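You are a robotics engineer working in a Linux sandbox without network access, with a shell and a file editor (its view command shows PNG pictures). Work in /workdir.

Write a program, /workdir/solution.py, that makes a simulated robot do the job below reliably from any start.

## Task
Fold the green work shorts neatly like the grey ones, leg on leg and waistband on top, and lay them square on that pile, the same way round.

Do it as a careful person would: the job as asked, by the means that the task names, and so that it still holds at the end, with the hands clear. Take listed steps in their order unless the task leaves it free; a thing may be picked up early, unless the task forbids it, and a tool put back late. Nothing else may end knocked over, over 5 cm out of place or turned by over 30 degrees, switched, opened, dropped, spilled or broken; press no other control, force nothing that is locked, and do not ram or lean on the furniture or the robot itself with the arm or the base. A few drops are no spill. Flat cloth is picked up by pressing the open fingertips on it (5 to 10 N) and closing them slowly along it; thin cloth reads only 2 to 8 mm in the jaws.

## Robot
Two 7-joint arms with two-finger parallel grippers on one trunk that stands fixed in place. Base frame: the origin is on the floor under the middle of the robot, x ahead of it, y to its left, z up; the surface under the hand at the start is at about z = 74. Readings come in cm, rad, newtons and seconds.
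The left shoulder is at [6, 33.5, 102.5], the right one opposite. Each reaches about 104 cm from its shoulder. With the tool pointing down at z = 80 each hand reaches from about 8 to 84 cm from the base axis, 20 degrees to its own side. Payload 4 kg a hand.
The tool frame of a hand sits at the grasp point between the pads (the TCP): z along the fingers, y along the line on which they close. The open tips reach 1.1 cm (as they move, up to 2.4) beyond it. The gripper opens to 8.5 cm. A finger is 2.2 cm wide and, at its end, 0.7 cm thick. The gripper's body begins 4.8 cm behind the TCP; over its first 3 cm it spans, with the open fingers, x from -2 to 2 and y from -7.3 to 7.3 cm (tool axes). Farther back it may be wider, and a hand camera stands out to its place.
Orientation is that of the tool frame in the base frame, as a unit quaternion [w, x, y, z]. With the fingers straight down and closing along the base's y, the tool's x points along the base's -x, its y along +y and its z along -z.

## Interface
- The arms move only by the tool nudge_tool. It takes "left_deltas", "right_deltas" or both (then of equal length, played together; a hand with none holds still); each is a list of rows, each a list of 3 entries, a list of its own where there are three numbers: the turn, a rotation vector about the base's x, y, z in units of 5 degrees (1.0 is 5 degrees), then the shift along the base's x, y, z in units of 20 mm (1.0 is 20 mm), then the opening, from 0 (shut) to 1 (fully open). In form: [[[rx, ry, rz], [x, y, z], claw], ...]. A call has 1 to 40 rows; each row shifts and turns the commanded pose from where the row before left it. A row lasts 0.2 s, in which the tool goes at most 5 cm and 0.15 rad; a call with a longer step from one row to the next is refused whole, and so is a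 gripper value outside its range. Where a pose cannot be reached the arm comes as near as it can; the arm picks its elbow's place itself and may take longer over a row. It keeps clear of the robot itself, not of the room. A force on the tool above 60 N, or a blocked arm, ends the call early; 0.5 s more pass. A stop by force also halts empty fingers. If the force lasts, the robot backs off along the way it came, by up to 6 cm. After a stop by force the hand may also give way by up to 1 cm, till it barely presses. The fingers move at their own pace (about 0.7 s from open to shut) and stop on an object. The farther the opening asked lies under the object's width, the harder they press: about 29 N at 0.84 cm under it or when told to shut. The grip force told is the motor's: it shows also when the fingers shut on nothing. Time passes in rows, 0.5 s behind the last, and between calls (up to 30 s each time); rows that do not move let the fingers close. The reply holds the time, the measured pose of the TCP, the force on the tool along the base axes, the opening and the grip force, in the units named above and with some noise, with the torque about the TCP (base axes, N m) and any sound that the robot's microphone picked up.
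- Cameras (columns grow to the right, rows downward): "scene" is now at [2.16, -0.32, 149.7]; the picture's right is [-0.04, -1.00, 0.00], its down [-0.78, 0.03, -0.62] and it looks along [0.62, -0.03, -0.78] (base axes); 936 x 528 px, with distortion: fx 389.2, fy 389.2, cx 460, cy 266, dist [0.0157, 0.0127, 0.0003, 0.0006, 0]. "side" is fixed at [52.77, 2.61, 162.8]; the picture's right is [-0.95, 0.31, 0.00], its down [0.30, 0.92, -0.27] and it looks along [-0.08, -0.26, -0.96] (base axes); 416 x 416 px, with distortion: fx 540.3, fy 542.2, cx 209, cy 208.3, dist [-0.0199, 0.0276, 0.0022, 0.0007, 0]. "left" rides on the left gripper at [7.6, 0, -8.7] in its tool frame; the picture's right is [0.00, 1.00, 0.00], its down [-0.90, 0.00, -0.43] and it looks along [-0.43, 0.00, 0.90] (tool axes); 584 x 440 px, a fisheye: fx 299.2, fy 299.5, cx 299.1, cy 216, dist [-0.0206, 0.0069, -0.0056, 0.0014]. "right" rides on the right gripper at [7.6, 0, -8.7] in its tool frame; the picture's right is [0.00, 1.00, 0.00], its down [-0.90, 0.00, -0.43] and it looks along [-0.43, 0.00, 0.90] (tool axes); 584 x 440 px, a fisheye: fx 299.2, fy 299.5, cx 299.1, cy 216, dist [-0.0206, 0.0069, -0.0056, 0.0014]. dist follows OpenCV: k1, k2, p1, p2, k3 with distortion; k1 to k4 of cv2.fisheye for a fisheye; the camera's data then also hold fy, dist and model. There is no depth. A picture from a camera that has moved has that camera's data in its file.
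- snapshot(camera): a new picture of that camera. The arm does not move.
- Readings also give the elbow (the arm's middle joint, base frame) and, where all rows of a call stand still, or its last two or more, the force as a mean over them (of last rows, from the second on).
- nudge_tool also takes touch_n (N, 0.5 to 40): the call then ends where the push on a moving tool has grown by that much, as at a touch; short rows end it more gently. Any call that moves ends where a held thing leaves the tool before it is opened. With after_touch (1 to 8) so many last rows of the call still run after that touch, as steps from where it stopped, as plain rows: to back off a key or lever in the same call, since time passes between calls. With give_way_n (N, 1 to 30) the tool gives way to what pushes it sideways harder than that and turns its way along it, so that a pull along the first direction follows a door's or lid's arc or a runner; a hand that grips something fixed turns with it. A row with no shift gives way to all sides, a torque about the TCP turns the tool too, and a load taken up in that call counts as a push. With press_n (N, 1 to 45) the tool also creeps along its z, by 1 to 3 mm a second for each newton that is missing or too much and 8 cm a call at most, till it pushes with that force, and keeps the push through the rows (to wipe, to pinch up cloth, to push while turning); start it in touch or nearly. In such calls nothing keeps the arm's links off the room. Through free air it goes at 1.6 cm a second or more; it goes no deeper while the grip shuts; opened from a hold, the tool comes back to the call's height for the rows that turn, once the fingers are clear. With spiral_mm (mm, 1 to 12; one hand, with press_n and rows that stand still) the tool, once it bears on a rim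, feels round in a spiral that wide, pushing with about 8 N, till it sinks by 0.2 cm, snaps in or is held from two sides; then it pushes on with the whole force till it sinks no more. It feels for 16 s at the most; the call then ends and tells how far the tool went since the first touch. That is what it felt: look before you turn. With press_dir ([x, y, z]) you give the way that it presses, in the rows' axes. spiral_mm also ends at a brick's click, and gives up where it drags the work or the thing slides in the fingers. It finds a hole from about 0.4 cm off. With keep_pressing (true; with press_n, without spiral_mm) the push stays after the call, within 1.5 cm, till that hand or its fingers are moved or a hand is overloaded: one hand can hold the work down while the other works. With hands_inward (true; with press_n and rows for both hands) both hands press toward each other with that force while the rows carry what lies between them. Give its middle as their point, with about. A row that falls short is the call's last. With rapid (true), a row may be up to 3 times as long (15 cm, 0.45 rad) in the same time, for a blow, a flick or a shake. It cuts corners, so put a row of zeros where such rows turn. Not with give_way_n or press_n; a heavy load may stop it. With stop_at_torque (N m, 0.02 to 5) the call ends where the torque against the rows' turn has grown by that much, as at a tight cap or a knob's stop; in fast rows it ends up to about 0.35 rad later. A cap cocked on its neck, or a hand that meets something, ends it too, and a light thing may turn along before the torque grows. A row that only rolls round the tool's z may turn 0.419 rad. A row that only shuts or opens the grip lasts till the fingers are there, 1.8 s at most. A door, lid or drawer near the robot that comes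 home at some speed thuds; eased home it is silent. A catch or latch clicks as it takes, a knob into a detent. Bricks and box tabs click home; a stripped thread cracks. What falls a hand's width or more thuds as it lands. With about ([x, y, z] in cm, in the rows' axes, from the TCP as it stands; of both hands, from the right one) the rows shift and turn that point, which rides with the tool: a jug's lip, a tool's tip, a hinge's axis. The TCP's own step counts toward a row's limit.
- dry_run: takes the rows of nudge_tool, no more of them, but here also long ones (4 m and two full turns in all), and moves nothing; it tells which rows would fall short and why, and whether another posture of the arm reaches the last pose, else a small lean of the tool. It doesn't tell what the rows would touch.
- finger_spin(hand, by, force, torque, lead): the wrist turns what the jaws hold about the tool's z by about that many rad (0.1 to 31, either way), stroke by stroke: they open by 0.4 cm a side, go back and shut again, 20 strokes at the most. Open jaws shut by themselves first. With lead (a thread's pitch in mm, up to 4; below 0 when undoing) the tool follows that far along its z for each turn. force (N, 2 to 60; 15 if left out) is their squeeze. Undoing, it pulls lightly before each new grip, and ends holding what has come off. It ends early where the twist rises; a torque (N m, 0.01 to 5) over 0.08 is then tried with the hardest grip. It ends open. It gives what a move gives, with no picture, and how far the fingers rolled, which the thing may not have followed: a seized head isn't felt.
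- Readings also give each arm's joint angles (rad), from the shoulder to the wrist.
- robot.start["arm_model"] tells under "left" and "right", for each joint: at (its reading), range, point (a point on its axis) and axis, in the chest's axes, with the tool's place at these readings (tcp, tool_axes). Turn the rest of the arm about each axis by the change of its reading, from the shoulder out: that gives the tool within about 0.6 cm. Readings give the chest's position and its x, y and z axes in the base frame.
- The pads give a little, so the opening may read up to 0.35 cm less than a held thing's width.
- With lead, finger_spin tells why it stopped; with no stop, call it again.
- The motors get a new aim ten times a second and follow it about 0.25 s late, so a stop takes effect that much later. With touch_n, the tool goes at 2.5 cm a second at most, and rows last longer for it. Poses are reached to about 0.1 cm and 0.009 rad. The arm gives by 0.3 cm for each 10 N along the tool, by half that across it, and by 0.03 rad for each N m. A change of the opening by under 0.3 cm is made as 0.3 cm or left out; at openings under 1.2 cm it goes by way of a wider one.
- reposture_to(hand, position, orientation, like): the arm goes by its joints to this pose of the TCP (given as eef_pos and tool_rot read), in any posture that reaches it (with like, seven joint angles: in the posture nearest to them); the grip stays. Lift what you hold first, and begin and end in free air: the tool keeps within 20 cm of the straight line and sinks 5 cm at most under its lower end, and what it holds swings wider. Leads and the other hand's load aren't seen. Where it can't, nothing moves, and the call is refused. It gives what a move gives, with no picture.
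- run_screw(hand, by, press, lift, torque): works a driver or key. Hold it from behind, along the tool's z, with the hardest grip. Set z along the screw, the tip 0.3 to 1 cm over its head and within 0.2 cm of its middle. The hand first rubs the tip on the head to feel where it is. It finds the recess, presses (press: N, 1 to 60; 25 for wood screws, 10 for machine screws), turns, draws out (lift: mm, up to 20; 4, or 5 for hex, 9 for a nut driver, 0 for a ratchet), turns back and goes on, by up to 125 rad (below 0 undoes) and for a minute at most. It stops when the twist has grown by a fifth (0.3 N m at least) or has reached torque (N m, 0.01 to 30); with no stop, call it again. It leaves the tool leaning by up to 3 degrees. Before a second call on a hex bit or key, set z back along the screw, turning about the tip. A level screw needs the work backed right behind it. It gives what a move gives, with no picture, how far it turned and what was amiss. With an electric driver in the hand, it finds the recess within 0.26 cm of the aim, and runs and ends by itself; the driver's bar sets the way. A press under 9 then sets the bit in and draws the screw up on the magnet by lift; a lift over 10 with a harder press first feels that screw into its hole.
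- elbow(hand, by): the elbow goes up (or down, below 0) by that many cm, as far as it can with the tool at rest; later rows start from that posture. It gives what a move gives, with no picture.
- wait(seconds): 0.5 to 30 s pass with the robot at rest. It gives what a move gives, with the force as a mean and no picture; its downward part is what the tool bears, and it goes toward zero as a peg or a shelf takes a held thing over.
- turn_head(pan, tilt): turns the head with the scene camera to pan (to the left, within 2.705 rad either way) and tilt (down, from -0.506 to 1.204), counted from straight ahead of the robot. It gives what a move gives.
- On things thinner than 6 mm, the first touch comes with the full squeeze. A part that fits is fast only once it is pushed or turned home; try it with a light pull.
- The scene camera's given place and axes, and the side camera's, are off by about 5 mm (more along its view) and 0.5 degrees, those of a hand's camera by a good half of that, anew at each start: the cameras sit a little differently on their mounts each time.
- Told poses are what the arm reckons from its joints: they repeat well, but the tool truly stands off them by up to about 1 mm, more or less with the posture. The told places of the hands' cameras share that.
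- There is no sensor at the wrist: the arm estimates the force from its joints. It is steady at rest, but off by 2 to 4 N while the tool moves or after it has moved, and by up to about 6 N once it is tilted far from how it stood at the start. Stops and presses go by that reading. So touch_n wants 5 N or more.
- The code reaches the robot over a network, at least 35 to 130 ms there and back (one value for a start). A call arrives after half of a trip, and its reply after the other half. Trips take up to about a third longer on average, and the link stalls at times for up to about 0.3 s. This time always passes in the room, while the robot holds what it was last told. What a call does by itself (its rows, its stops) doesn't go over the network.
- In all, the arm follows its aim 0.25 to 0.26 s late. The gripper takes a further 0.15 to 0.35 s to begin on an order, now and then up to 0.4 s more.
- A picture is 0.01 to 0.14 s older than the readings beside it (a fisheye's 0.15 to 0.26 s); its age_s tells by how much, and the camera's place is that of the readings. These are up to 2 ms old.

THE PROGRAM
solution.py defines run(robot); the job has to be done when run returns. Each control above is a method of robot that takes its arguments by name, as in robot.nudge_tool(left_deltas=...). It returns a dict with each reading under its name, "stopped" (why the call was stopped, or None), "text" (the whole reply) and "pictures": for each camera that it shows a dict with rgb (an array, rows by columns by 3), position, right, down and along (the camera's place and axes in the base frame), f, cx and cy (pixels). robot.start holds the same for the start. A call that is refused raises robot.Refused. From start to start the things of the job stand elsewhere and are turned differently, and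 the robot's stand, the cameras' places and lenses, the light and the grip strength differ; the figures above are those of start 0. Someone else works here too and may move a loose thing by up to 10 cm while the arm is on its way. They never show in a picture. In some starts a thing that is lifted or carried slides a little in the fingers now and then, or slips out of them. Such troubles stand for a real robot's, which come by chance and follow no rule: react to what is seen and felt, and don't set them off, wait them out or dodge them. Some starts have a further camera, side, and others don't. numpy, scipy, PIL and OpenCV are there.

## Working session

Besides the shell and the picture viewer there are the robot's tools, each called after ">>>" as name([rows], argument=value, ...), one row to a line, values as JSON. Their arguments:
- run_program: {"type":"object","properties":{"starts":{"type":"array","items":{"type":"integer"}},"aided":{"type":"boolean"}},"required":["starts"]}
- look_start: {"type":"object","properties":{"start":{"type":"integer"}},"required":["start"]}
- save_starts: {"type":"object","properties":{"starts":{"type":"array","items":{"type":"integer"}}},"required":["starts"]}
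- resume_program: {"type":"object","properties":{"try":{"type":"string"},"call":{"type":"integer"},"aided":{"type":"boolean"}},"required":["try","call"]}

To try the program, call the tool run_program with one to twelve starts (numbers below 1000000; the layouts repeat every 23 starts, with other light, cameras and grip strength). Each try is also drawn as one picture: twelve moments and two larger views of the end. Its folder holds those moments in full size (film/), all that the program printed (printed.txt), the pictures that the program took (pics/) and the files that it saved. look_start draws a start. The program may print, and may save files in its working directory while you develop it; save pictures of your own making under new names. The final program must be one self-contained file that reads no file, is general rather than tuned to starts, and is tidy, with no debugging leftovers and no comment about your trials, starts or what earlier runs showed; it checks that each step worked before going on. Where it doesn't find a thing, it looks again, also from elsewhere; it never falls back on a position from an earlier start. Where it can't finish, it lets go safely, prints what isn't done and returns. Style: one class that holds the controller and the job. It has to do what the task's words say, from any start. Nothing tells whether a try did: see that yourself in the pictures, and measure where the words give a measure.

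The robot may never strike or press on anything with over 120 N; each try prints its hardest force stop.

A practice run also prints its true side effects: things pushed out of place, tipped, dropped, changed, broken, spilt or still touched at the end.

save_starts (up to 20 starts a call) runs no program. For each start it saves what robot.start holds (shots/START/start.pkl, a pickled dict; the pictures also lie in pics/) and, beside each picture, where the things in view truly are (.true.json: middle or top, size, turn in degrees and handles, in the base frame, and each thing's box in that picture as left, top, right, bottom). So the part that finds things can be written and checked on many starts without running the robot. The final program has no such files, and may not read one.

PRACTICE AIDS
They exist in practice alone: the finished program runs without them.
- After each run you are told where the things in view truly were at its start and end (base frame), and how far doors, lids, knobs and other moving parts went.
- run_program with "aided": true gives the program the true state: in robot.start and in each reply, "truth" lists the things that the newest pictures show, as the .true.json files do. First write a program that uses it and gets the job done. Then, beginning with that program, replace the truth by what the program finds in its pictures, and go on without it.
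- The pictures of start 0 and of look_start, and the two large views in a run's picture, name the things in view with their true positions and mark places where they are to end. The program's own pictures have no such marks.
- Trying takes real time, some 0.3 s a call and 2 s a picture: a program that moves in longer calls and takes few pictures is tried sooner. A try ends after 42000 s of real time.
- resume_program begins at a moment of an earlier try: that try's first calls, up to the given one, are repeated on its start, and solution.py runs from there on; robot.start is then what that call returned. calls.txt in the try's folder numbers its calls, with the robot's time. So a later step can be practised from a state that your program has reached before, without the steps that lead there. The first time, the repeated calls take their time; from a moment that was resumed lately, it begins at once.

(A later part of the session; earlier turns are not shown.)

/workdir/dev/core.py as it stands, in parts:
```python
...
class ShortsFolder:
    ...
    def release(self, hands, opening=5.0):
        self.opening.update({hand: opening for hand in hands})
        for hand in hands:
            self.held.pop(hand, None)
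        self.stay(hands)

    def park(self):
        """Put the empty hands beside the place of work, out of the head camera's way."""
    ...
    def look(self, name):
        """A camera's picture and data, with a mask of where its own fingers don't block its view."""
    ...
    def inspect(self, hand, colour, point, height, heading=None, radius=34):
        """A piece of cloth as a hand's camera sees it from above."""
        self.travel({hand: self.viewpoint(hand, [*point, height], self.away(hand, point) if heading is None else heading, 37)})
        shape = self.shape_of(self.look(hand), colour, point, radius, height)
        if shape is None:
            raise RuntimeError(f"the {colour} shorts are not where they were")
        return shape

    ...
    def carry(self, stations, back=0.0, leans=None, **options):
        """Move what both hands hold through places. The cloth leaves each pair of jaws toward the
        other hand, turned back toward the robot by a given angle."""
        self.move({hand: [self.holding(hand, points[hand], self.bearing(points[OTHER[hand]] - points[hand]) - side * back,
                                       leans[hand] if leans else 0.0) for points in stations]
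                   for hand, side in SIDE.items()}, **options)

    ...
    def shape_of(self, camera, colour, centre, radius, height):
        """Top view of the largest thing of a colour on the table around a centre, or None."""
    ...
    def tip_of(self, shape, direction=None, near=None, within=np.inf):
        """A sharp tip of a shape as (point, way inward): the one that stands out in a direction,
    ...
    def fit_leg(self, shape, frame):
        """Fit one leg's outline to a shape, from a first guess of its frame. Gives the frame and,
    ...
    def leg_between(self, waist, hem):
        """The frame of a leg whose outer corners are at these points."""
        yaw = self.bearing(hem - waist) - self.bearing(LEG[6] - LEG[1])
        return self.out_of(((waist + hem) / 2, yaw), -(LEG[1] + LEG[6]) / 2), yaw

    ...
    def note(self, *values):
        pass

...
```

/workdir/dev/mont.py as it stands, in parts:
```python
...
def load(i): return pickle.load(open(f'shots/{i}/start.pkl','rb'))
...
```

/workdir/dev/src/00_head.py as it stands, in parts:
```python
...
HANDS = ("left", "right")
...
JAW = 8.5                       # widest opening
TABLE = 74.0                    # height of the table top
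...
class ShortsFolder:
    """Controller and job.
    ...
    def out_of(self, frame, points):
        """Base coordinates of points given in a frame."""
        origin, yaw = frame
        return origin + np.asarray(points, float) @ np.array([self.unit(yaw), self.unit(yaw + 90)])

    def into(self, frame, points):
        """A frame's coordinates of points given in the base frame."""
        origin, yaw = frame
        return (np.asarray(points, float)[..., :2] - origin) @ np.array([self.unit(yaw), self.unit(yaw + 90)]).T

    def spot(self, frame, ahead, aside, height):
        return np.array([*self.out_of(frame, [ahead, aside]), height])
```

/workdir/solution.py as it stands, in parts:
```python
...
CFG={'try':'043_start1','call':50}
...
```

```bash
cd /workdir && cat dev/src/40_fold.py dev/src/90_job.py dev/wrap.py dev/mk2.sh dev/lg.sh dev/ed.py; ls dev; ls
```

```text
    # ----------------------------------------------------------------- folding

    def lay_leg(self):
        """Held by one side seam, the shorts hang open: trail the lower leg on the table until it lies flat.
        Raising the hem first makes the waistband hang straight."""
        crease, (runway, far) = self.crease, self.runway(self.crease)
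        self.carry([self.bar(self.work, 26, 0, 137, SEAM, 15)], back=80, rest=2)
        self.drape()
        self.carry([self.bar(runway, far, 0, 135, SEAM, 2)], back=80, rest=2)
        self.carry([self.bar(runway, far - 4, 0, 129, SEAM), self.bar(runway, 0.7 * far, 0, 121, SEAM),
                    self.bar((self.out_of(runway, [18, 2]), crease[1] - 18), 0, 0, 106, SEAM, 4),
                    self.bar(crease, -9, 0, TABLE + 20, SEAM, 10)], back=80, pace=4.2)
        return self.fold_legs

    def leg_between(self, waist, hem):
        """The frame of a leg whose outer corners are at these points."""
        yaw = self.bearing(hem - waist) - self.bearing(LEG[6] - LEG[1])
        return self.out_of(((waist + hem) / 2, yaw), -(LEG[1] + LEG[6]) / 2), yaw

    def fold_legs(self):
        """Lay the held leg on the other. The seam is kept slack till the end, or its curved edge would flop over."""
        def arc(leg, turn, slack):
            return {hand: self.spot(leg, down + slack * share, out * np.cos(np.radians(turn)),
                                    TABLE + 1.8 + rise * out * np.sin(np.radians(turn)))
                    for hand, down, out, rise, share in (("left", 1.1, 17.2, 0.8, 1.5), ("right", 44.4, 28.5, 0.7, -4.5))}

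        corners = dict(zip(HANDS, self.out_of(self.crease, [[16, 23], [29, -21]])))
        leg = self.leg_between(*corners.values())
        self.carry([arc(leg, turn, 1) for turn in (95, 75, 50)], back=65, pace=3.5)
        for hand, expected in corners.items():
            corners[hand] = self.tip_of(self.shape_of(self.look(hand), "green", expected, 14, TABLE + 0.5), near=expected, within=8)[0]
        self.leg = self.leg_between(*corners.values())
        self.note("close", *[self.into(self.crease, point) for point in corners.values()], np.linalg.norm(np.subtract(*corners.values())))
        self.carry([arc(self.leg, 30, 1), arc(self.leg, 10, 0.8), arc(self.leg, 0, 0)], back=65, pace=3.5)
        self.release(HANDS)
        return self.take_middle

    def take_middle(self):
        """Pinch both legs at each end of the line of the second fold; lifted there, they hang folded."""
        self.park()
        self.measure_pile(self.out_of(self.pile["frame"], [12, -13]))
        shape = self.inspect("right", "green", self.out_of(self.leg, [24, 14]), TABLE + 0.7, self.leg[1] + 90)
        self.leg, depths = self.fit_leg(shape, self.leg)
        self.note("half", shape["area"], *[np.array([depth.min(), depth.max()]) for depth in depths])
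        self.opening.update(left=5.5, right=5.5)
        down = self.pile["length"] - 0.6
        poses = {hand: self.touch_pose(hand, self.out_of(self.leg, [down, out]), self.leg[1] + 90, 5.5, TABLE + 1.0, give=give, preferred=lean)
                 for hand, out, give, lean in (("left", 2.2, 45, 22), ("right", 25.4, 20, 0))}
        self.travel({hand: self.raised(pose, 8) for hand, pose in poses.items()})
        self.shut_on_cloth(poses, 8.0)
        self.held = {hand: self.leg[1] + 90 * SIDE[hand] - pose[3] for hand, pose in poses.items()}
        self.check_hold()
        return self.lay_on_pile

    def lay_on_pile(self):
        """Carry the folded shorts over and trail them onto the pile, waistband first."""
        def ridge(frame, ahead, height):
            return self.bar(frame, ahead, -span / 2, height, span)

        span, leans, pile = self.span(), {"left": 22, "right": 8}, self.pile["frame"]
        start, end = (self.pose_now("left")[:2], self.leg[1] + 180), (self.out_of(pile, [1.5, -2.2]), pile[1])
        swing = next(swing for swing in range(0, 70, 3) if self.in_reach("left", self.spot((end[0], end[1] + swing), 27, 0, 104), 75))
        runway = (end[0], end[1] + swing)
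        self.note("swing", swing)
        over = self.out_of(runway, [27, 0])
        self.carry([ridge(start, 0, 80), ridge(start, 0, 104)]
                   + [ridge((start[0] + share * (over - start[0]), start[1] + share * self.wrap(runway[1] - start[1])), 0, 108)
                      for share in (0.33, 0.67, 1)], leans=leans, pace=3.5, rest=3)
        cells = self.silhouette()
        self.note("parcel", cells[:, 0].max(), len(cells) / 4)
        self.carry([ridge(runway, 27, 103), ridge(runway, 17.5, 95), ridge((end[0], end[1] + swing / 2), 7.5, 87),
                    ridge(end, 0, PILE + 2.3)], leans=leans, pace=3)
        self.look("scene")
        self.release(HANDS)
        return self.check_pile

    def check_pile(self):
        """Measure how the shorts lie on the pile."""
        pile = self.pile["frame"]
        self.park()
        self.opening["right"] = JAW
        parcel = self.measure_parcel(self.inspect("right", "green", self.out_of(pile, [13, -14]), PILE + 1.4, pile[1]), pile[1])
        self.note("final", self.into(pile, parcel["frame"][0]), parcel["frame"][1] - pile[1], parcel["length"], parcel["width"], parcel["skew"])
        self.park()
        return None

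    # --------------------------------------------------------------------- job

    def note(self, *values):
        pass

    def do(self, step):
        return step()

    def run(self):
        step = self.survey
        while step:
            step = self.do(step)


def run(robot):
    ShortsFolder(robot).run()

# ======== dev wrapper
import pickle,time,json,os,glob,traceback
_LOG=open('log.txt','a')
def P(*a): print(*a,file=_LOG,flush=True)
class Spy:
    def __init__(s,r,n=0): s.r=r; s.n=n; s.start=r.start; s.Refused=r.Refused; s.t0=time.time(); s.truth={}; s.k=0; s.tag=''; s.clock=0; s.owner=None
    def __getattr__(s,name):
        def f(**k):
            r=getattr(s.r,name)(**k); s.n+=1
            for t in r.get('truth') or []:
                if t['name']=='green shorts': s.truth=t
            if name=='snapshot':
                s.k+=1; cam=k['camera']; pickle.dump(dict(r['pictures'][cam],truth=s.truth,reading={a:b for a,b in s.owner.reading.items() if a not in('pictures','truth')}),open(f'p{s.k:02d}_{cam}_{s.tag}.pkl','wb'))
                P(f'  {s.n} snap p{s.k:02d} {cam}',s.truth.get('own_corners',''),s.truth.get('top_z',''))
            else:
                s.clock=r['clock']; w=[l[:200] for l in r['text'].split('\n') if 'reach' in l or 'heard' in l or 'sound' in l or 'left the' in l or 'short' in l and 'shorts' not in l]
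                o=s.owner; wall=''
                if o.table is not None:
                    d=o.into(o.table,r['right_elbow'])[1]+o.table_width
                    if d<12: wall=f'ELBOW {d:.0f}'
                for h in HANDS:
                    j=r[h+'_joint angles']
                    if j[1]<0.1 or max(abs(j[0]),abs(j[2]),abs(j[4]),abs(j[6]))>2.95 or abs(j[5])>1.98: wall+=f' J{h[0]}{np.round(j,1).tolist()}'.replace(', ',',')
                P(f"  {s.n} t={r['clock']:.0f}/{time.time()-s.t0:.0f}",'P' if 'press_n' in k else '',*[f"{h[0]} {np.round(r[h+'_eef_pos'],1).tolist()} F{np.round(r[h+'_wrist_force']).astype(int).tolist()} g{r[h+'_finger_gap']}" for h in HANDS if h+'_deltas' in k],(r['stopped'] or '')[:150],*w,wall)
            return r
        return f
class Dev(ShortsFolder):
    def note(s,*v): P('   #',*[np.round(x,1).tolist() if isinstance(x,(float,np.ndarray,np.floating)) else x for x in v])
    def do(s,step):
        name=step.__name__; sp=s.robot; sp.tag=name; P(f'== {name} at call {sp.n} t={sp.clock:.0f}')
        pickle.dump((name,{k:v for k,v in s.__dict__.items() if k!='robot' and not callable(v)}|{'reading':{k:v for k,v in s.reading.items() if k!='pictures'}}),open(f'ck{sp.n}.pkl','wb'))
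        if name in CFG.get('stop',[]) and sp.n>CFG.get('call',-1) or sp.clock>CFG.get('until',1e9): raise SystemExit
        try: return step()
        except RuntimeError as e:
            P('!! FAIL',e); s.fails=getattr(s,'fails',0)+1
            if s.fails>CFG.get('fails',0):
                sp.snapshot(camera='scene'); raise SystemExit
            raise
def run(robot):
    sp=Spy(robot,CFG.get('call',0)); d=Dev(sp); sp.owner=d
    try:
        if 'try' in CFG:
            name,st=pickle.load(open(f"/workdir/runs/{CFG['try']}/ck{CFG['call']}.pkl",'rb')); d.__dict__.update(st); d.fails=0
            d.survey=getattr(d,CFG.get('step',name))
        d.run()
    except SystemExit: pass
    except Exception: P(traceback.format_exc()); raise
    P('END')
#!/bin/bash
# mk2.sh 'python dict or list of dicts (cycled per run)' [extra.py]
cd /workdir; cat dev/src/*.py > dev/core.py; cat dev/core.py dev/wrap.py > solution.py; echo 0 > dev/cnt
cat >> solution.py <<F
CFG=${1:-dict()}
if isinstance(CFG,list):
    _k=int(open('/workdir/dev/cnt').read()); open('/workdir/dev/cnt','w').write(str(_k+1)); CFG=CFG[_k%len(CFG)]
F
[ -n "$2" ] && cat $2 >> solution.py; python -m py_compile solution.py
#!/bin/bash
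# brief logs of a run: lg.sh 034 [starts]
r=$1; shift; ds=""; if [ $# -eq 0 ]; then ds=$(ls -d runs/${r}_*); else for s in $@; do ds="$ds runs/${r}_start$s"; done; fi
for d in $ds; do echo "#### $d"; python - $d/log.txt <<'P'
import sys,re
L=open(sys.argv[1]).read().split('\n'); out=''
for i,l in enumerate(L):
    if l.startswith('=='): out+='\n'+l.replace(' at call','')[3:]+':'
    elif l.startswith('   #'): out+=' |'+l[4:].replace(', ',',')
    elif l.startswith('!!') or 'Error' in l or 'File' in l or l=='END': out+='\n   '+l
    elif ' P ' in l and ' P ' not in L[min(i+1,len(L)-1)]: out+=' g='+'/'.join(re.findall(r'g([\d.]+)',l))
    if re.match(r'  \d+ t=',l):
        t=re.sub(r'^  \d+ t=\S+ ','',re.sub(r'.*g[\d.]+ ','',l)).strip()
        if t and 'changed by as much' not in t: out+=' <'+l.split()[0]+' '+t[:130]+'>'
print(out[1:])
P
done
def sub(f,a,b):
    f='/workdir/dev/src/'+{'h':'00_head','m':'10_motion','s':'20_sight','p':'30_spread','f':'40_fold','j':'90_job'}[f]+'.py'
    s=open(f).read(); assert s.count(a)==1,(f,a,s.count(a)); open(f,'w').write(s.replace(a,b))
def method(f,name,text):
    """replace a whole method"""
    import re
    f='/workdir/dev/src/'+{'h':'00_head','m':'10_motion','s':'20_sight','p':'30_spread','f':'40_fold','j':'90_job'}[f]+'.py'
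    s=open(f).read(); a=s.index(f'    def {name}('); m=re.search(r'\n(    def |    @|    # ---|\ndef )',s[a:]); b=a+m.start()+1 if m else len(s)
    open(f,'w').write(s[:a]+(text.strip('\n')+'\n\n' if text else '')+s[b:])
a.py
cnt
cnt_e17
cnt_e18
cnt_e21
col.py
core.py
e1.py
e10.py
e11.py
e12.py
e13.py
e14.py
e15.py
e16.py
e17.py
e18.py
e19.py
e2.py
e20.py
e21.py
e22.py
e23.py
e3.py
e4.py
e5.py
e6.py
e7.py
e8.py
e9.py
ed.py
frames.py
geo.py
lg.sh
lib.py
mk.sh
mk2.sh
mock.py
mock_shapes.py
mont.py
sheet.py
sil.py
src
src_v1
t_survey.py
tables.pkl
top.py
wrap.py
x1.py
x2.py
x3.py
z.py
__pycache__
dev
out
pics
runs
shots
solution.py
start0
```

```bash
cd /workdir && ls runs | tail -12; ls runs/049*; bash dev/lg.sh 049; cat dev/top.py; cat dev/mock.py | head -120; cat dev/mock_shapes.py
```

```text
041_start17
042_start17
043_start1
043_start11
043_start17
043_start5
044_start1
045_start1
046_start1
047_start1
048_start1
049_start1
calls.txt
ck50.pkl
ck54.pkl
ck59.pkl
ck68.pkl
ck74.pkl
film
film.png
log.txt
p01_scene_lay_leg.pkl
p02_left_fold_legs.pkl
p03_right_fold_legs.pkl
p04_right_take_middle.pkl
p05_right_take_middle.pkl
p06_scene_lay_on_pile.pkl
p07_scene_lay_on_pile.pkl
p08_right_check_pile.pkl
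pics
printed.txt
solution.py
#### runs/049_start1
lay_leg 50 t=0: | drape 43.9 0.0 50.0 15.5 1525.2
fold_legs 54 t=102: | close [13.7,22.9] [28.2,-22.0] 47.2
take_middle 59 t=109: | half 1098.6 [-0.3,1.1] [-0.6,-0.2] [-0.0,0.4] [-0.9,0.1] [-1.0,0.8] [-0.2,0.2] [-2.4,0.7] [-2.0,1.3] [-1.8,0.4] g=1.09/0.41
lay_on_pile 68 t=130: | swing 0 | parcel 24.0 612.8
check_pile 74 t=145: | final [-1.6,-1.0] 4.9 27.4 29.3 1.0
   END
import sys,pickle,glob; sys.path.insert(0,'/workdir/dev')
import os; os.path.exists("/workdir/out/a.png") and os.remove("/workdir/out/a.png")
from geo import *
# top.py cols res x0 x1 y0 y1 files(pkl)...   prefix 'r:' = raw picture
cols=int(sys.argv[1]); res=float(sys.argv[2]); x0,x1,y0,y1=map(float,sys.argv[3:7]); ims=[]
H,W=len(np.arange(x1,x0,-res)),len(np.arange(y1,y0,-res))
for f in sys.argv[7:]:
    raw=f.startswith('r:'); f=f[2:] if raw else f
    g=sorted(glob.glob(f))
    if not g: ims.append(np.zeros((H,W,3),np.uint8)); continue
    f=g[-1]; p=pickle.load(open(f,'rb')); t=p.get('truth') or {}
    if raw:
        im=p['rgb'][:,:,::-1].copy()
        if 'own_corners' in t:
            for k,u in enumerate(project(p,t['own_corners'])): cv2.circle(im,tuple(np.int32(u)),4,(0,0,255) if k<2 else (255,0,0),1)
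        h,w=im.shape[:2]; ww=min(w,int(h*W/H)); im=cv2.resize(im[:,(w-ww)//2:(w+ww)//2],(W,H),interpolation=cv2.INTER_AREA)
    else:
        im=ortho(p,x0,x1,y0,y1,74.5,res)[:,:,::-1].copy()
        for k,c in enumerate(t.get('own_corners',[])): cv2.circle(im,(int((y1-c[1])/res),int((x1-c[0])/res)),4,(0,0,255) if k<2 else (255,0,0),1)
    im=np.clip(im*(150/max(60,np.percentile(im,75))),0,255).astype(np.uint8)
    cv2.putText(im,f.replace('runs/','').replace('.pkl','').replace('start',''),(3,12),0,.42,(0,0,255),1); ims.append(im)
while len(ims)%cols: ims.append(ims[0]*0)
cv2.imwrite('/workdir/out/a.png',np.vstack([np.hstack(ims[i:i+cols]) for i in range(0,len(ims),cols)]))
"""kinematic mock: python dev/mock.py [layouts]"""
import sys,pickle,traceback,numpy as np,cv2
sys.path.insert(0,'/workdir/dev')
from scipy.spatial.transform import Rotation as Rot
import core
from core import *
T=pickle.load(open('/workdir/dev/tables.pkl','rb'))
class Robot:
    class Refused(Exception): pass
    def __init__(s,n):
        s.start=pickle.load(open(f'/workdir/shots/{n}/start.pkl','rb')); s.st={k:v for k,v in s.start.items() if k!='pictures'}; s.st['stopped']=None; s.t=0; s.warn={}; s.c=None; s.limit=None
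    def nudge_tool(s,**k):
        st=dict(s.st); st['stopped']=None
        H=[h for h in HANDS if h+'_deltas' in k]; n=len(k[H[0]+'_deltas']); assert 1<=n<=40 and all(len(k[h+'_deltas'])==n for h in H)
        for i in range(n):
            for h in H:
                r,d,g=k[h+'_deltas'][i]; r=np.radians(np.array(r)*5); d=np.array(d)*2
                if np.linalg.norm(r)>.15 or np.linalg.norm(d)>5 or not 0<=g<=1: raise s.Refused(f'{r} {d} {g}')
                q=st[h+'_tool_rot']; R=Rot.from_rotvec(r)*Rot.from_quat([*q[1:],q[0]]); q=R.as_quat()
                st[h+'_tool_rot']=[q[3],*q[:3]]; st[h+'_eef_pos']=p=np.array(st[h+'_eef_pos'])+d; st[h+'_finger_gap']=max(.4,g*8.5)
                w=p-30.95*R.apply([0,0,1])-SHOULDER[h]; sp=np.linalg.norm(w)
                up=np.degrees(np.arcsin(w[2]/sp)+np.arccos(np.clip((sp**2+42**2-31.4**2)/(2*sp*42),-1,1)))
                rel=abs(s.c.wrap(s.c.heading[h]-s.c.away(h,p)))
                for name,v,lim in (('far',sp,72.5),('steep',up,84),('near',-sp,-25),('body',-np.hypot(*p[:2]),-20)):
                    if v>lim: key=(s.c.step_name,h[0],name); s.warn[key]=max(s.warn.get(key,-99),round(v))
            s.t+=.2
            if 'touch_n' in k and s.limit and np.linalg.norm(st['left_eef_pos']-st['right_eef_pos'])>s.limit: st['stopped']='touch'; break
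        s.t+=.6; s.st=st; return st
    def reposture_to(s,**k): return s.st
    def turn_head(s,**k): s.t+=1; return s.st
    def snapshot(s,camera): return {'pictures':s.start['pictures']}
class Mock(ShortsFolder):
    step_name=''
    def find_table(s,c): s.table,s.table_width=T[s.n]; return True
    def poly(s,P):
        corner=P.min(0)-20; m=np.zeros(tuple(np.int32((np.ptp(P,axis=0)+40)/CELL)),np.uint8); cv2.fillPoly(m,[np.int32((P-corner)/CELL)[:,::-1]],1)
        m,o=s.largest(m); cells=corner+np.argwhere(m)*CELL
        d=cv2.distanceTransform(m,cv2.DIST_L2,5)-cv2.distanceTransform(1-m,cv2.DIST_L2,5)
        return dict(corner=corner,cells=cells,cover=cells,edge=corner+o*CELL,area=len(cells)*CELL**2,depth=cv2.GaussianBlur(d*CELL,(0,0),1.))
    def flat(s,u): return (s.out_of(s.work,[u+17.8,27.8]),s.work[1]-90+14)
    def shape_of(s,camera,colour,centre,radius,height): return s.poly(SHAPES(s,colour))
    def silhouette(s):
        if s.step_name in('take_lowest','hand_over'): return np.array([[65,0.]])
        if s.step_name=='lay_on_pile': return np.array([[d,a] for d in np.arange(0,24,.5) for a in np.arange(-14,14,.5)])
        if 'take_apex' in s.seq: return np.array([[50,13],[20,-13.],[0 if s.span()>40 else 10,0]]+[[20,0]]*6600)
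        return np.array([[44,13],[20,-13.],[15,0]])
    def note(s,*v):
        s.notes.append(v)
        if v[0]=='hang': s.ahead=v[2]
    def do(s,step):
        s.step_name=step.__name__; s.seq.append(s.step_name)
        if len(s.seq)>40: return None
        try: return step()
        except RuntimeError as e: s.robot.warn['FAIL '+s.step_name]=str(e); raise SystemExit
exec(open('/workdir/dev/mock_shapes.py').read())
if __name__=='__main__':
  for n in [int(a) for a in sys.argv[1:]] or range(23):
    r=Robot(n); c=Mock(r); r.c=c; c.n=n; c.notes=[]; c.seq=[]
    try: c.run()
    except SystemExit: pass
    print(n,f't={r.t:.0f}',c.seq[-1],*[np.round(np.hstack(v[1:4])).astype(int).tolist() for v in c.notes if v[0] in SHOW],*[f"{'.'.join(k) if isinstance(k,tuple) else k}={v}" for k,v in r.warn.items()])
SHOW=('work','swing')
def SHAPES(s,colour):
    n=s.step_name; W=lambda P:s.out_of(s.work,np.array(P,float))
    PK=np.array([[0,0],[26.4,0],[26.4,-18.5],[20,-20],[20,-29.6],[0,-27.6]])
    if colour=='grey' or n in('check_pile','lay_on_pile'): return s.out_of((s.out_of(s.table,[10.7,-60]),s.table[1]+1),PK)
    if n=='take_corner': return s.out_of(s.table,np.array([[15,-22],[15,-40],[33,-42],[33,-30],[40,-25],[33,-22.]]))
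    if n=='take_lowest': a=s.ahead; return W([[8,24],[a+2,20],[a+2,-10],[a,-18],[a-10,-8]])
    if n=='take_apex': e=s.into(s.work,s.pose_now('left'))[0]; return W([[e,23],[e+39,10],[e,-35]])
    return s.out_of((W([0,22.75]),s.work[1]-90),LEG)
```

```bash
cd /workdir && python dev/top.py 3 0.16 0 72 0 92 r:runs/049_start1/p02* r:runs/049_start1/p03* r:runs/049_start1/p04* r:runs/049_start1/p05* r:runs/049_start1/p07* r:runs/049_start1/p08*; cat runs/049_start1/log.txt
```

```text
== lay_leg at call 50 t=0
  51 t=95/27  l [64.9, 5.3, 131.4] F[-2, -1, 0] g0.36 r [65.8, -36.5, 145.9] F[0, 0, -5] g0.27  
  52 snap p01 scene [[69.7, -37.9, 142.0], [66.1, -25.6, 80.0], [60.3, 1.4, 96.5], [65.0, 3.2, 130.4]] 146.2
   # drape 43.9 0.0 50.0 15.5 1525.2
  53 t=97/51  l [86.2, -12.4, 134.2] F[-4, 0, -1] g0.32 r [74.3, -55.3, 137.4] F[0, 2, 1] g0.27  
  54 t=102/96  l [27.6, 0.6, 91.5] F[3, -2, 1] g0.36 r [37.0, -41.4, 101.4] F[0, 0, 0] g0.32  
== fold_legs at call 54 t=102
  55 t=105/121  l [45.4, 3.4, 88.8] F[0, 1, -1] g0.32 r [61.8, -30.9, 93.5] F[-2, -2, -1] g0.27  
  56 snap p02 left [[61.9, -33.0, 88.1], [72.7, -34.3, 75.4], [50.2, 7.0, 75.3], [46.1, 1.8, 87.1]] 91.8
  57 snap p03 right [[61.8, -33.0, 88.2], [72.7, -34.3, 75.4], [50.2, 7.0, 75.3], [46.1, 1.8, 87.1]] 91.8
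   # close [13.7, 22.9] [28.2, -22.0] 47.2
  58 t=107/148  l [49.0, 5.2, 78.2] F[3, -2, 1] g0.32 r [71.6, -33.2, 78.2] F[-2, 2, 1] g0.32  
  59 t=109/164  l [48.9, 5.2, 78.2] F[1, 0, 0] g5.0 r [71.6, -33.4, 78.2] F[0, 0, 0] g5.0  
== take_middle at call 59 t=109
  60 t=113/180  l [41.7, 26.1, 102.4] F[2, 0, 0] g5.0 r [44.7, -59.7, 102.4] F[0, 1, 1] g5.0  
  61 t=116/184  r [44.8, -55.2, 105.2] F[-1, -1, -1] g8.52  
  62 snap p04 right [[69.7, -34.8, 74.8], [73.5, -34.3, 74.3], [50.3, 7.1, 74.9], [52.0, 3.9, 77.5]] 78.5
  63 t=119/189  r [48.1, -18.8, 102.7] F[-1, -1, 1] g8.52  
  64 snap p05 right [[69.7, -34.8, 74.8], [73.5, -34.3, 74.3], [50.3, 7.1, 74.9], [52.0, 3.9, 77.5]] 78.5
   # half 1098.6 [-0.3, 1.1] [-0.6, -0.2] [-0.0, 0.4] [-0.9, 0.1] [-1.0, 0.8] [-0.2, 0.2] [-2.4, 0.7] [-2.0, 1.3] [-1.8, 0.4]
  65 t=124/195  l [41.9, -22.3, 85.2] F[0, 2, -1] g5.47 r [65.0, -15.4, 85.2] F[1, -2, -1] g5.53  
  66 t=125/203  l [41.9, -22.2, 77.4] F[-1, 1, 2] g5.53 r [64.9, -15.5, 76.9] F[2, -1, 1] g5.53  
  67 t=126/217 P l [41.9, -22.3, 76.7] F[0, 2, 3] g5.53 r [64.9, -15.5, 76.3] F[0, 1, 2] g5.53  
  68 t=130/268 P l [42.0, -22.4, 76.9] F[-2, 2, 8] g1.09 r [65.2, -15.7, 76.6] F[0, -3, 8] g0.41  
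== lay_on_pile at call 68 t=130
   # swing 0
  69 t=137/354  l [63.9, -44.3, 108.1] F[-2, 2, 0] g0.48 r [64.6, -68.8, 109.6] F[0, 0, -1] g0.36  
  70 t=139/370   
  71 snap p06 scene [[62.8, -66.1, 87.1], [64.6, -72.4, 88.9], [68.6, -62.1, 82.5], [72.3, -59.1, 85.7]] 109.5
   # parcel 24.0 612.8
  72 t=143/426  l [38.0, -45.3, 81.8] F[2, 2, 2] g0.48 r [38.2, -69.3, 82.0] F[2, 0, 1] g0.36  
  73 snap p07 scene [[55.3, -67.3, 78.3], [55.5, -72.6, 78.7], [63.7, -62.4, 77.7], [62.7, -59.5, 81.4]] 81.6
  74 t=145/450  l [38.0, -45.2, 81.7] F[0, 1, -1] g4.96 r [38.2, -69.3, 81.9] F[0, -2, 2] g5.0  
== check_pile at call 74 t=145
  75 t=150/458  l [41.6, 26.0, 102.3] F[2, 1, 0] g4.96 r [44.5, -59.9, 102.4] F[0, -2, 0] g5.0  
  76 t=153/462  r [46.0, -56.5, 106.6] F[2, -1, -1] g8.48  
  77 snap p08 right [[55.3, -67.3, 78.2], [55.5, -72.6, 78.7], [63.7, -62.4, 77.7], [62.8, -59.5, 81.3]] 81.6
   # final [-1.6, -1.0] 4.9 27.4 29.3 1.0
  78 t=155/466  r [44.5, -59.8, 102.3] F[0, 0, 0] g8.48  
END
```

View /workdir/out/a.png

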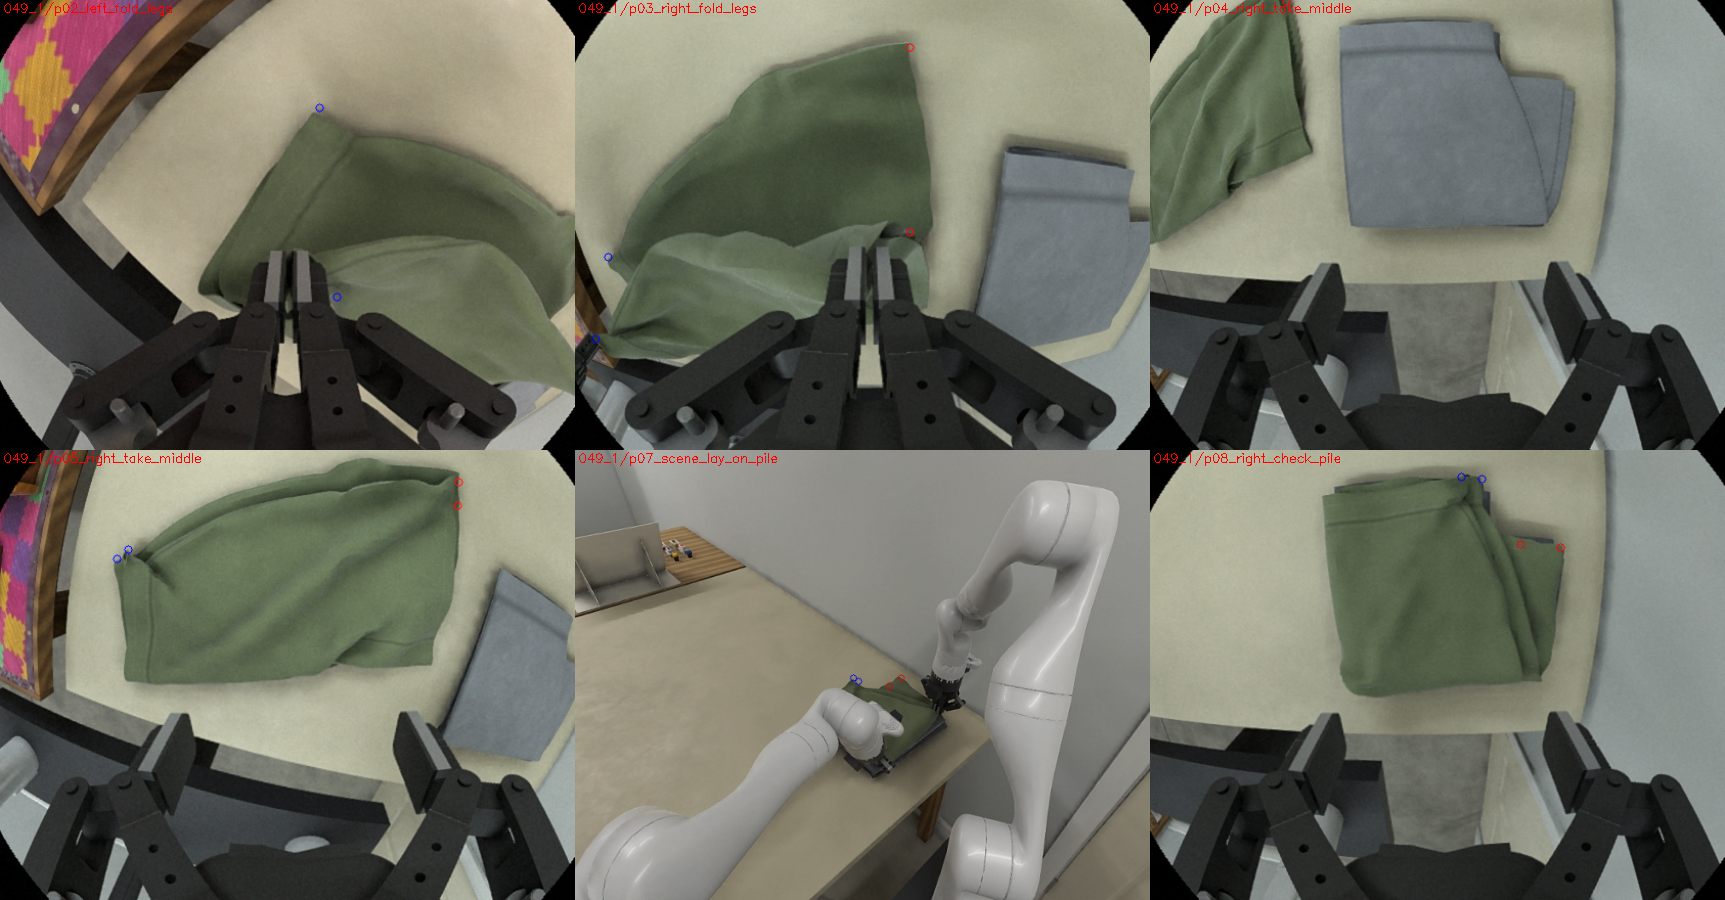

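```bash
cd /workdir && cat > dev/x4.py <<'E'
def fold_legs(self):
    V=CFG['v']
    def at(leg, turn, slack=0, over=0, up=None):
        return {hand: self.spot(leg, down + slack * share, out * np.cos(np.radians(turn))+over,
                                TABLE + 1.8 + (rise * out * np.sin(np.radians(turn)) if up is None else up))
                for hand, down, out, rise, share in (("left", 1.1, 17.2, 0.8, .25), ("right", 44.0, 28.0, 0.7, -.75))}
    corners = dict(zip(HANDS, self.out_of(self.crease, [[16, 23], [29, -21]])))
    leg = self.leg_between(*corners.values())
    L={h:V.get('lean',0) for h in HANDS}
    self.carry([at(leg, turn, V['slack']) for turn in (95, 75, 50)], back=V.get('back',65), pace=3.5)
    for hand, expected in corners.items():
        corners[hand] = self.tip_of(self.shape_of(self.look(hand), "green", expected, 14, TABLE + 0.5), near=expected, within=8)[0]
    self.leg = self.leg_between(*corners.values())
    self.note("close", *[self.into(self.crease, point) for point in corners.values()], np.linalg.norm(np.subtract(*corners.values())))
    for path in V['paths']:
        self.carry([at(self.leg,*p) for p in path], back=V.get('back',65), pace=V.get('pace',3), leans=L)
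        self.look('right')
    self.release(HANDS)
    self.park()
    self.opening['right']=JAW
    shape = self.inspect("right", "green", self.out_of(self.leg, [24, 14]), TABLE + 0.7, self.leg[1] + 90)
    self.leg, depths = self.fit_leg(shape, self.leg)
    self.note("half", shape["area"], *[np.array([depth.min(), depth.max()]) for depth in depths])
ShortsFolder.fold_legs=fold_legs
E
bash dev/mk2.sh "dict({'try':'043_start1'},call=50,v=dict(slack=0,lean=35,paths=[[(30,0),(0,0,0.5,7)],[(0,0,0,0)]]))" dev/x4.py
```

```text
(no output)
```

>>> resume_program(try="043_start1", call=50, aided=true)

```text
start 1: the program ran to its end; ended at 121 s after 15 calls; force stops 0; side effects: none; picture: runs/050_start1/film.png
truly, at the start (base frame, cm): green shorts middle [58.1, -19.5, 77.3], its own corners (two of the hem, then the upper outer ends) [[53.4, -18.3, 74.1], [53.3, -30.0, 74.1], [64.1, -32.0, 74.4], [67.5, -17.2, 74.3]], the middle of its top edge [59.8, -27.3, 74.1], 19% lying open; notched end middle [45.6, 30.6, 82.5], turned -91.0 degrees; sample box middle [64.1, 30.7, 82.6], turned -91.0 degrees; plain end middle [45.7, 35.4, 82.5], turned -91.0 degrees; folded grey shorts middle [50.2, -59.4, 76.4], turned -90.0 degrees; folded grey shorts middle [48.3, -60.9, 74.8], turned -92.0 degrees
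truly, at the end (base frame, cm): green shorts middle [53.0, -15.7, 75.0], its own corners (two of the hem, then the upper outer ends) [[71.2, -35.5, 75.3], [72.6, -34.9, 74.3], [50.3, 6.8, 74.7], [54.1, 6.1, 76.8]], the middle of its top edge [36.0, 2.8, 76.5], 43% lying open; notched end middle [45.6, 30.6, 82.5], turned -91.0 degrees; plain end middle [45.7, 35.4, 82.5], turned -91.0 degrees; sample box middle [64.1, 30.7, 82.6], turned -91.0 degrees; plywood back middle [47.6, 53.5, 81.1], turned -91.0 degrees
```

```bash
cd /workdir; r=050; python dev/top.py 3 0.16 0 72 0 92 r:runs/${r}_start1/p02* r:runs/${r}_start1/p03* r:runs/${r}_start1/p04* r:runs/${r}_start1/p05* r:runs/${r}_start1/p06*; tail -n +7 runs/${r}_start1/log.txt
```

```text
== fold_legs at call 54 t=102
  55 t=105/150  l [45.0, 4.9, 88.7] F[0, 1, 0] g0.32 r [62.4, -34.9, 93.3] F[-2, 0, 0] g0.27  
  56 snap p02 left [[62.5, -36.3, 87.4], [72.1, -34.9, 75.2], [50.2, 6.7, 75.3], [45.9, 3.3, 87.1]] 91.6
  57 snap p03 right [[62.5, -36.3, 87.5], [72.1, -34.9, 75.2], [50.2, 6.7, 75.3], [45.8, 3.3, 87.1]] 91.6
   # close [13.7, 22.7] [27.5, -22.1] 46.9
  58 t=109/190  l [48.1, 6.0, 84.8] F[0, 1, -1] g0.32 r [69.7, -33.3, 84.7] F[-2, -1, -1] g0.27  
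  59 snap p04 right [[70.7, -35.1, 80.8], [72.2, -34.9, 75.1], [50.2, 6.7, 75.3], [49.8, 4.2, 84.5]] 84.8
  60 t=110/210  l [47.8, 5.9, 77.8] F[0, 1, 0] g0.32 r [69.2, -33.4, 77.8] F[0, -1, 1] g0.27  
  61 snap p05 right [[71.3, -35.5, 75.0], [72.5, -34.8, 74.3], [50.3, 6.8, 74.8], [51.5, 5.1, 76.3]] 79.1
  62 t=112/230  l [47.8, 6.0, 77.7] F[-1, 2, 0] g5.0 r [69.2, -33.4, 77.8] F[0, -1, 0] g5.0  
  63 t=117/259  l [41.6, 26.1, 102.4] F[1, 1, -2] g5.0 r [44.6, -59.7, 102.3] F[-1, -2, 0] g5.0  
  64 t=121/265  r [47.7, -19.2, 102.8] F[0, -1, 0] g8.52  
  65 snap p06 right [[71.2, -35.5, 75.3], [72.6, -34.9, 74.3], [50.3, 6.8, 74.7], [54.1, 6.1, 76.8]] 78.6
   # half 1060.0 [-0.8, 1.2] [-0.5, 1.0] [-0.3, -0.1] [-1.3, 0.0] [-1.6, 0.2] [-0.8, -0.5] [-2.1, 0.9] [-2.0, -0.2] [-2.5, 0.5]
END
```

View /workdir/out/a.png

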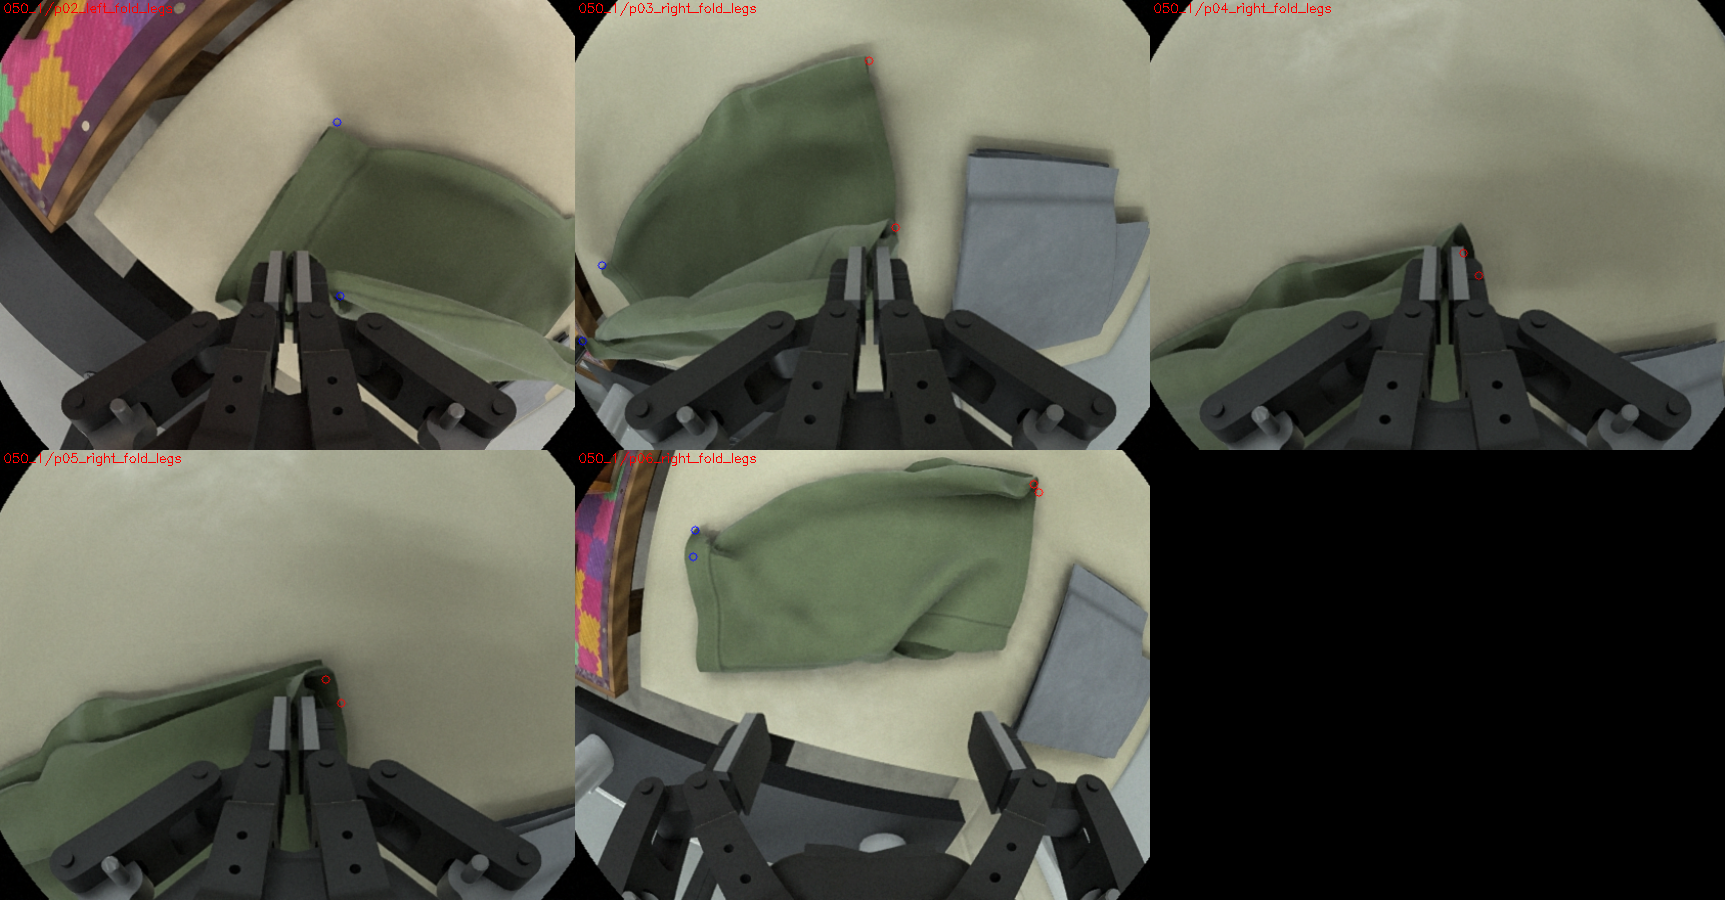

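```bash
cd /workdir && cat > dev/grips.py <<'E'
import pickle,glob,sys,numpy as np
from scipy.spatial.transform import Rotation as R
for f in sorted(sum([glob.glob(g) for g in sys.argv[1:]],[])):
    p=pickle.load(open(f,'rb')); t=p.get('truth') or {}; r=p.get('reading')
    if 'own_corners' not in t or not r: continue
    C=np.array(t['own_corners']); s=f[5:-4].replace('start','').replace('_scene','')
    for h in('left','right'):
        q=r[h+'_tool_rot']; M=R.from_quat([*q[1:],q[0]]); tip=np.array(r[h+'_eef_pos'])+M.apply([0,0,2.4])
        d=np.linalg.norm(C-tip,axis=1); k=d.argmin()
        s+=f"  {h[0]}:{'HHWW'[k]}{k} d={d[k]:.1f} tool={np.round(M.inv().apply(C[k]-tip),1).tolist()} g={r[h+'_finger_gap']}"
    print(s)
E
python dev/grips.py 'runs/0[34]*/p*scene_stretch.pkl' 'runs/043*/p*scene_lay_leg.pkl' | head -70
```

```text
036_0/p08_stretch  l:W3 d=2.3 tool=[1.4, -1.0, 1.6] g=0.27  r:H1 d=0.6 tool=[-0.6, 0.1, 0.1] g=0.45
036_0/p12_stretch  l:W3 d=1.1 tool=[0.9, 0.0, -0.6] g=0.27  r:H1 d=0.5 tool=[-0.5, 0.1, -0.2] g=0.24
036_0/p15_stretch  l:W3 d=1.0 tool=[0.9, 0.1, -0.5] g=0.27  r:H0 d=2.1 tool=[1.0, 0.9, 1.6] g=0.36
036_1/p08_stretch  l:W3 d=2.6 tool=[0.4, -0.9, 2.4] g=0.27  r:H1 d=0.9 tool=[0.9, -0.0, 0.3] g=0.41
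036_1/p11_stretch  l:W3 d=1.2 tool=[-0.8, 0.9, 0.2] g=0.27  r:H0 d=1.9 tool=[0.2, 0.2, -1.9] g=0.41
036_11/p08_stretch  l:W3 d=2.3 tool=[1.1, -1.3, 1.5] g=0.24  r:H1 d=0.3 tool=[-0.1, -0.1, -0.2] g=0.4
036_11/p11_stretch  l:W3 d=1.0 tool=[0.0, 1.0, 0.0] g=0.24  r:H0 d=3.6 tool=[3.3, -0.4, 1.2] g=0.4
036_17/p08_stretch  l:W3 d=0.9 tool=[-0.0, -0.6, 0.6] g=0.36  r:H1 d=1.5 tool=[1.2, -0.1, 1.0] g=0.24
036_17/p11_stretch  l:W3 d=0.8 tool=[-0.1, 0.7, 0.3] g=0.32  r:H0 d=0.7 tool=[-0.7, -0.0, -0.1] g=0.48
036_7/p08_stretch  l:W3 d=1.8 tool=[0.2, -0.6, 1.7] g=0.26  r:H1 d=11.4 tool=[1.1, -9.1, 6.8] g=0.26
036_7/p11_stretch  l:H0 d=2.3 tool=[-1.4, -0.1, 1.9] g=0.26  r:H1 d=11.4 tool=[5.7, -5.2, 8.4] g=0.26
036_7/p15_stretch  l:H0 d=2.7 tool=[-0.7, -0.9, 2.5] g=0.23  r:H1 d=1.5 tool=[-1.3, -0.1, -0.7] g=0.33
036_7/p18_stretch  l:W3 d=1.2 tool=[-1.2, -0.1, 0.3] g=0.26  r:H1 d=1.5 tool=[-1.3, -0.1, -0.7] g=0.33
036_7/p21_stretch  l:W3 d=1.2 tool=[-1.2, -0.1, 0.3] g=0.26  r:H0 d=1.1 tool=[1.1, 0.1, -0.0] g=0.4
043_1/p08_stretch  l:W3 d=3.0 tool=[2.0, -0.3, 2.3] g=0.32  r:H1 d=8.4 tool=[-0.9, 3.1, 7.7] g=0.44
043_1/p09_stretch  l:W3 d=3.2 tool=[1.6, -0.8, 2.7] g=0.32  r:H1 d=8.9 tool=[-2.2, 2.9, 8.2] g=0.44
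043_1/p10_stretch  l:W3 d=3.0 tool=[0.4, -1.6, 2.5] g=0.32  r:H1 d=9.6 tool=[-4.3, 2.6, 8.1] g=0.44
043_1/p13_stretch  l:W3 d=3.1 tool=[0.9, -0.1, 3.0] g=0.32  r:H0 d=4.3 tool=[3.0, 1.8, 2.5] g=0.27
043_1/p14_stretch  l:W3 d=2.8 tool=[-1.1, 0.5, 2.5] g=0.32  r:H0 d=4.1 tool=[1.5, 1.7, 3.4] g=0.27
043_11/p08_stretch  l:W3 d=2.5 tool=[1.9, -0.4, 1.5] g=0.24  r:H1 d=9.3 tool=[-0.9, -3.8, 8.5] g=0.4
043_11/p09_stretch  l:W3 d=2.4 tool=[1.6, -0.8, 1.7] g=0.24  r:H1 d=9.3 tool=[0.1, -4.9, 8.0] g=0.4
043_11/p10_stretch  l:W3 d=2.0 tool=[0.8, -1.0, 1.5] g=0.24  r:H1 d=9.2 tool=[2.1, -5.5, 7.1] g=0.4
043_11/p13_stretch  l:W3 d=2.3 tool=[1.4, -0.1, 1.8] g=0.24  r:H0 d=1.1 tool=[-1.0, -0.2, 0.5] g=0.36
043_11/p17_stretch  l:W2 d=1.1 tool=[1.1, -0.1, 0.1] g=0.24  r:H0 d=1.0 tool=[-0.8, -0.1, 0.6] g=0.36
043_11/p18_stretch  l:W2 d=1.1 tool=[1.1, -0.0, 0.2] g=0.24  r:H0 d=1.0 tool=[-0.8, -0.1, 0.6] g=0.36
043_11/p19_stretch  l:W2 d=1.1 tool=[1.1, -0.1, 0.1] g=0.24  r:H0 d=1.0 tool=[-0.8, -0.1, 0.7] g=0.36
043_11/p22_stretch  l:W2 d=1.1 tool=[1.1, -0.0, 0.1] g=0.24  r:H1 d=1.7 tool=[0.5, 1.5, 0.6] g=0.28
043_11/p23_stretch  l:W2 d=1.1 tool=[1.1, -0.1, 0.2] g=0.24  r:H1 d=1.7 tool=[0.4, 1.5, 0.6] g=0.28
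043_17/p08_stretch  l:W3 d=1.2 tool=[0.9, -0.3, 0.8] g=0.32  r:H1 d=2.0 tool=[1.8, -0.1, 0.7] g=0.24
043_17/p09_stretch  l:W3 d=1.2 tool=[0.8, -0.4, 0.9] g=0.32  r:H1 d=2.0 tool=[1.9, -0.0, 0.8] g=0.24
043_17/p10_stretch  l:W3 d=1.2 tool=[0.4, -0.7, 0.8] g=0.32  r:H1 d=1.9 tool=[1.7, 0.4, 0.8] g=0.24
043_17/p13_stretch  l:W3 d=1.1 tool=[0.4, 0.5, 1.0] g=0.32  r:H0 d=1.2 tool=[-1.1, 0.0, -0.5] g=0.36
043_17/p17_stretch  l:H1 d=1.6 tool=[0.9, -0.0, -1.2] g=0.28  r:H0 d=1.1 tool=[-1.1, -0.0, -0.3] g=0.36
043_17/p18_stretch  l:H1 d=1.6 tool=[1.0, -0.0, -1.3] g=0.28  r:H0 d=1.1 tool=[-1.1, 0.0, -0.2] g=0.36
043_17/p19_stretch  l:H1 d=1.6 tool=[0.9, -0.0, -1.3] g=0.28  r:H0 d=1.1 tool=[-1.1, -0.0, -0.3] g=0.36
043_17/p22_stretch  l:W2 d=0.5 tool=[0.2, -0.1, 0.5] g=0.36  r:H0 d=1.2 tool=[-1.1, -0.0, -0.2] g=0.36
043_17/p23_stretch  l:W2 d=0.5 tool=[0.3, -0.0, 0.4] g=0.36  r:H0 d=1.1 tool=[-1.1, 0.0, -0.2] g=0.36
043_17/p24_stretch  l:W2 d=0.6 tool=[0.3, -0.1, 0.5] g=0.36  r:H0 d=1.1 tool=[-1.1, -0.0, -0.3] g=0.36
043_17/p27_stretch  l:W2 d=0.6 tool=[0.4, -0.0, 0.5] g=0.36  r:H1 d=1.4 tool=[1.4, -0.0, 0.1] g=0.4
043_17/p28_stretch  l:W2 d=0.6 tool=[0.1, 0.0, 0.6] g=0.36  r:H1 d=1.5 tool=[1.5, -0.1, 0.0] g=0.4
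```

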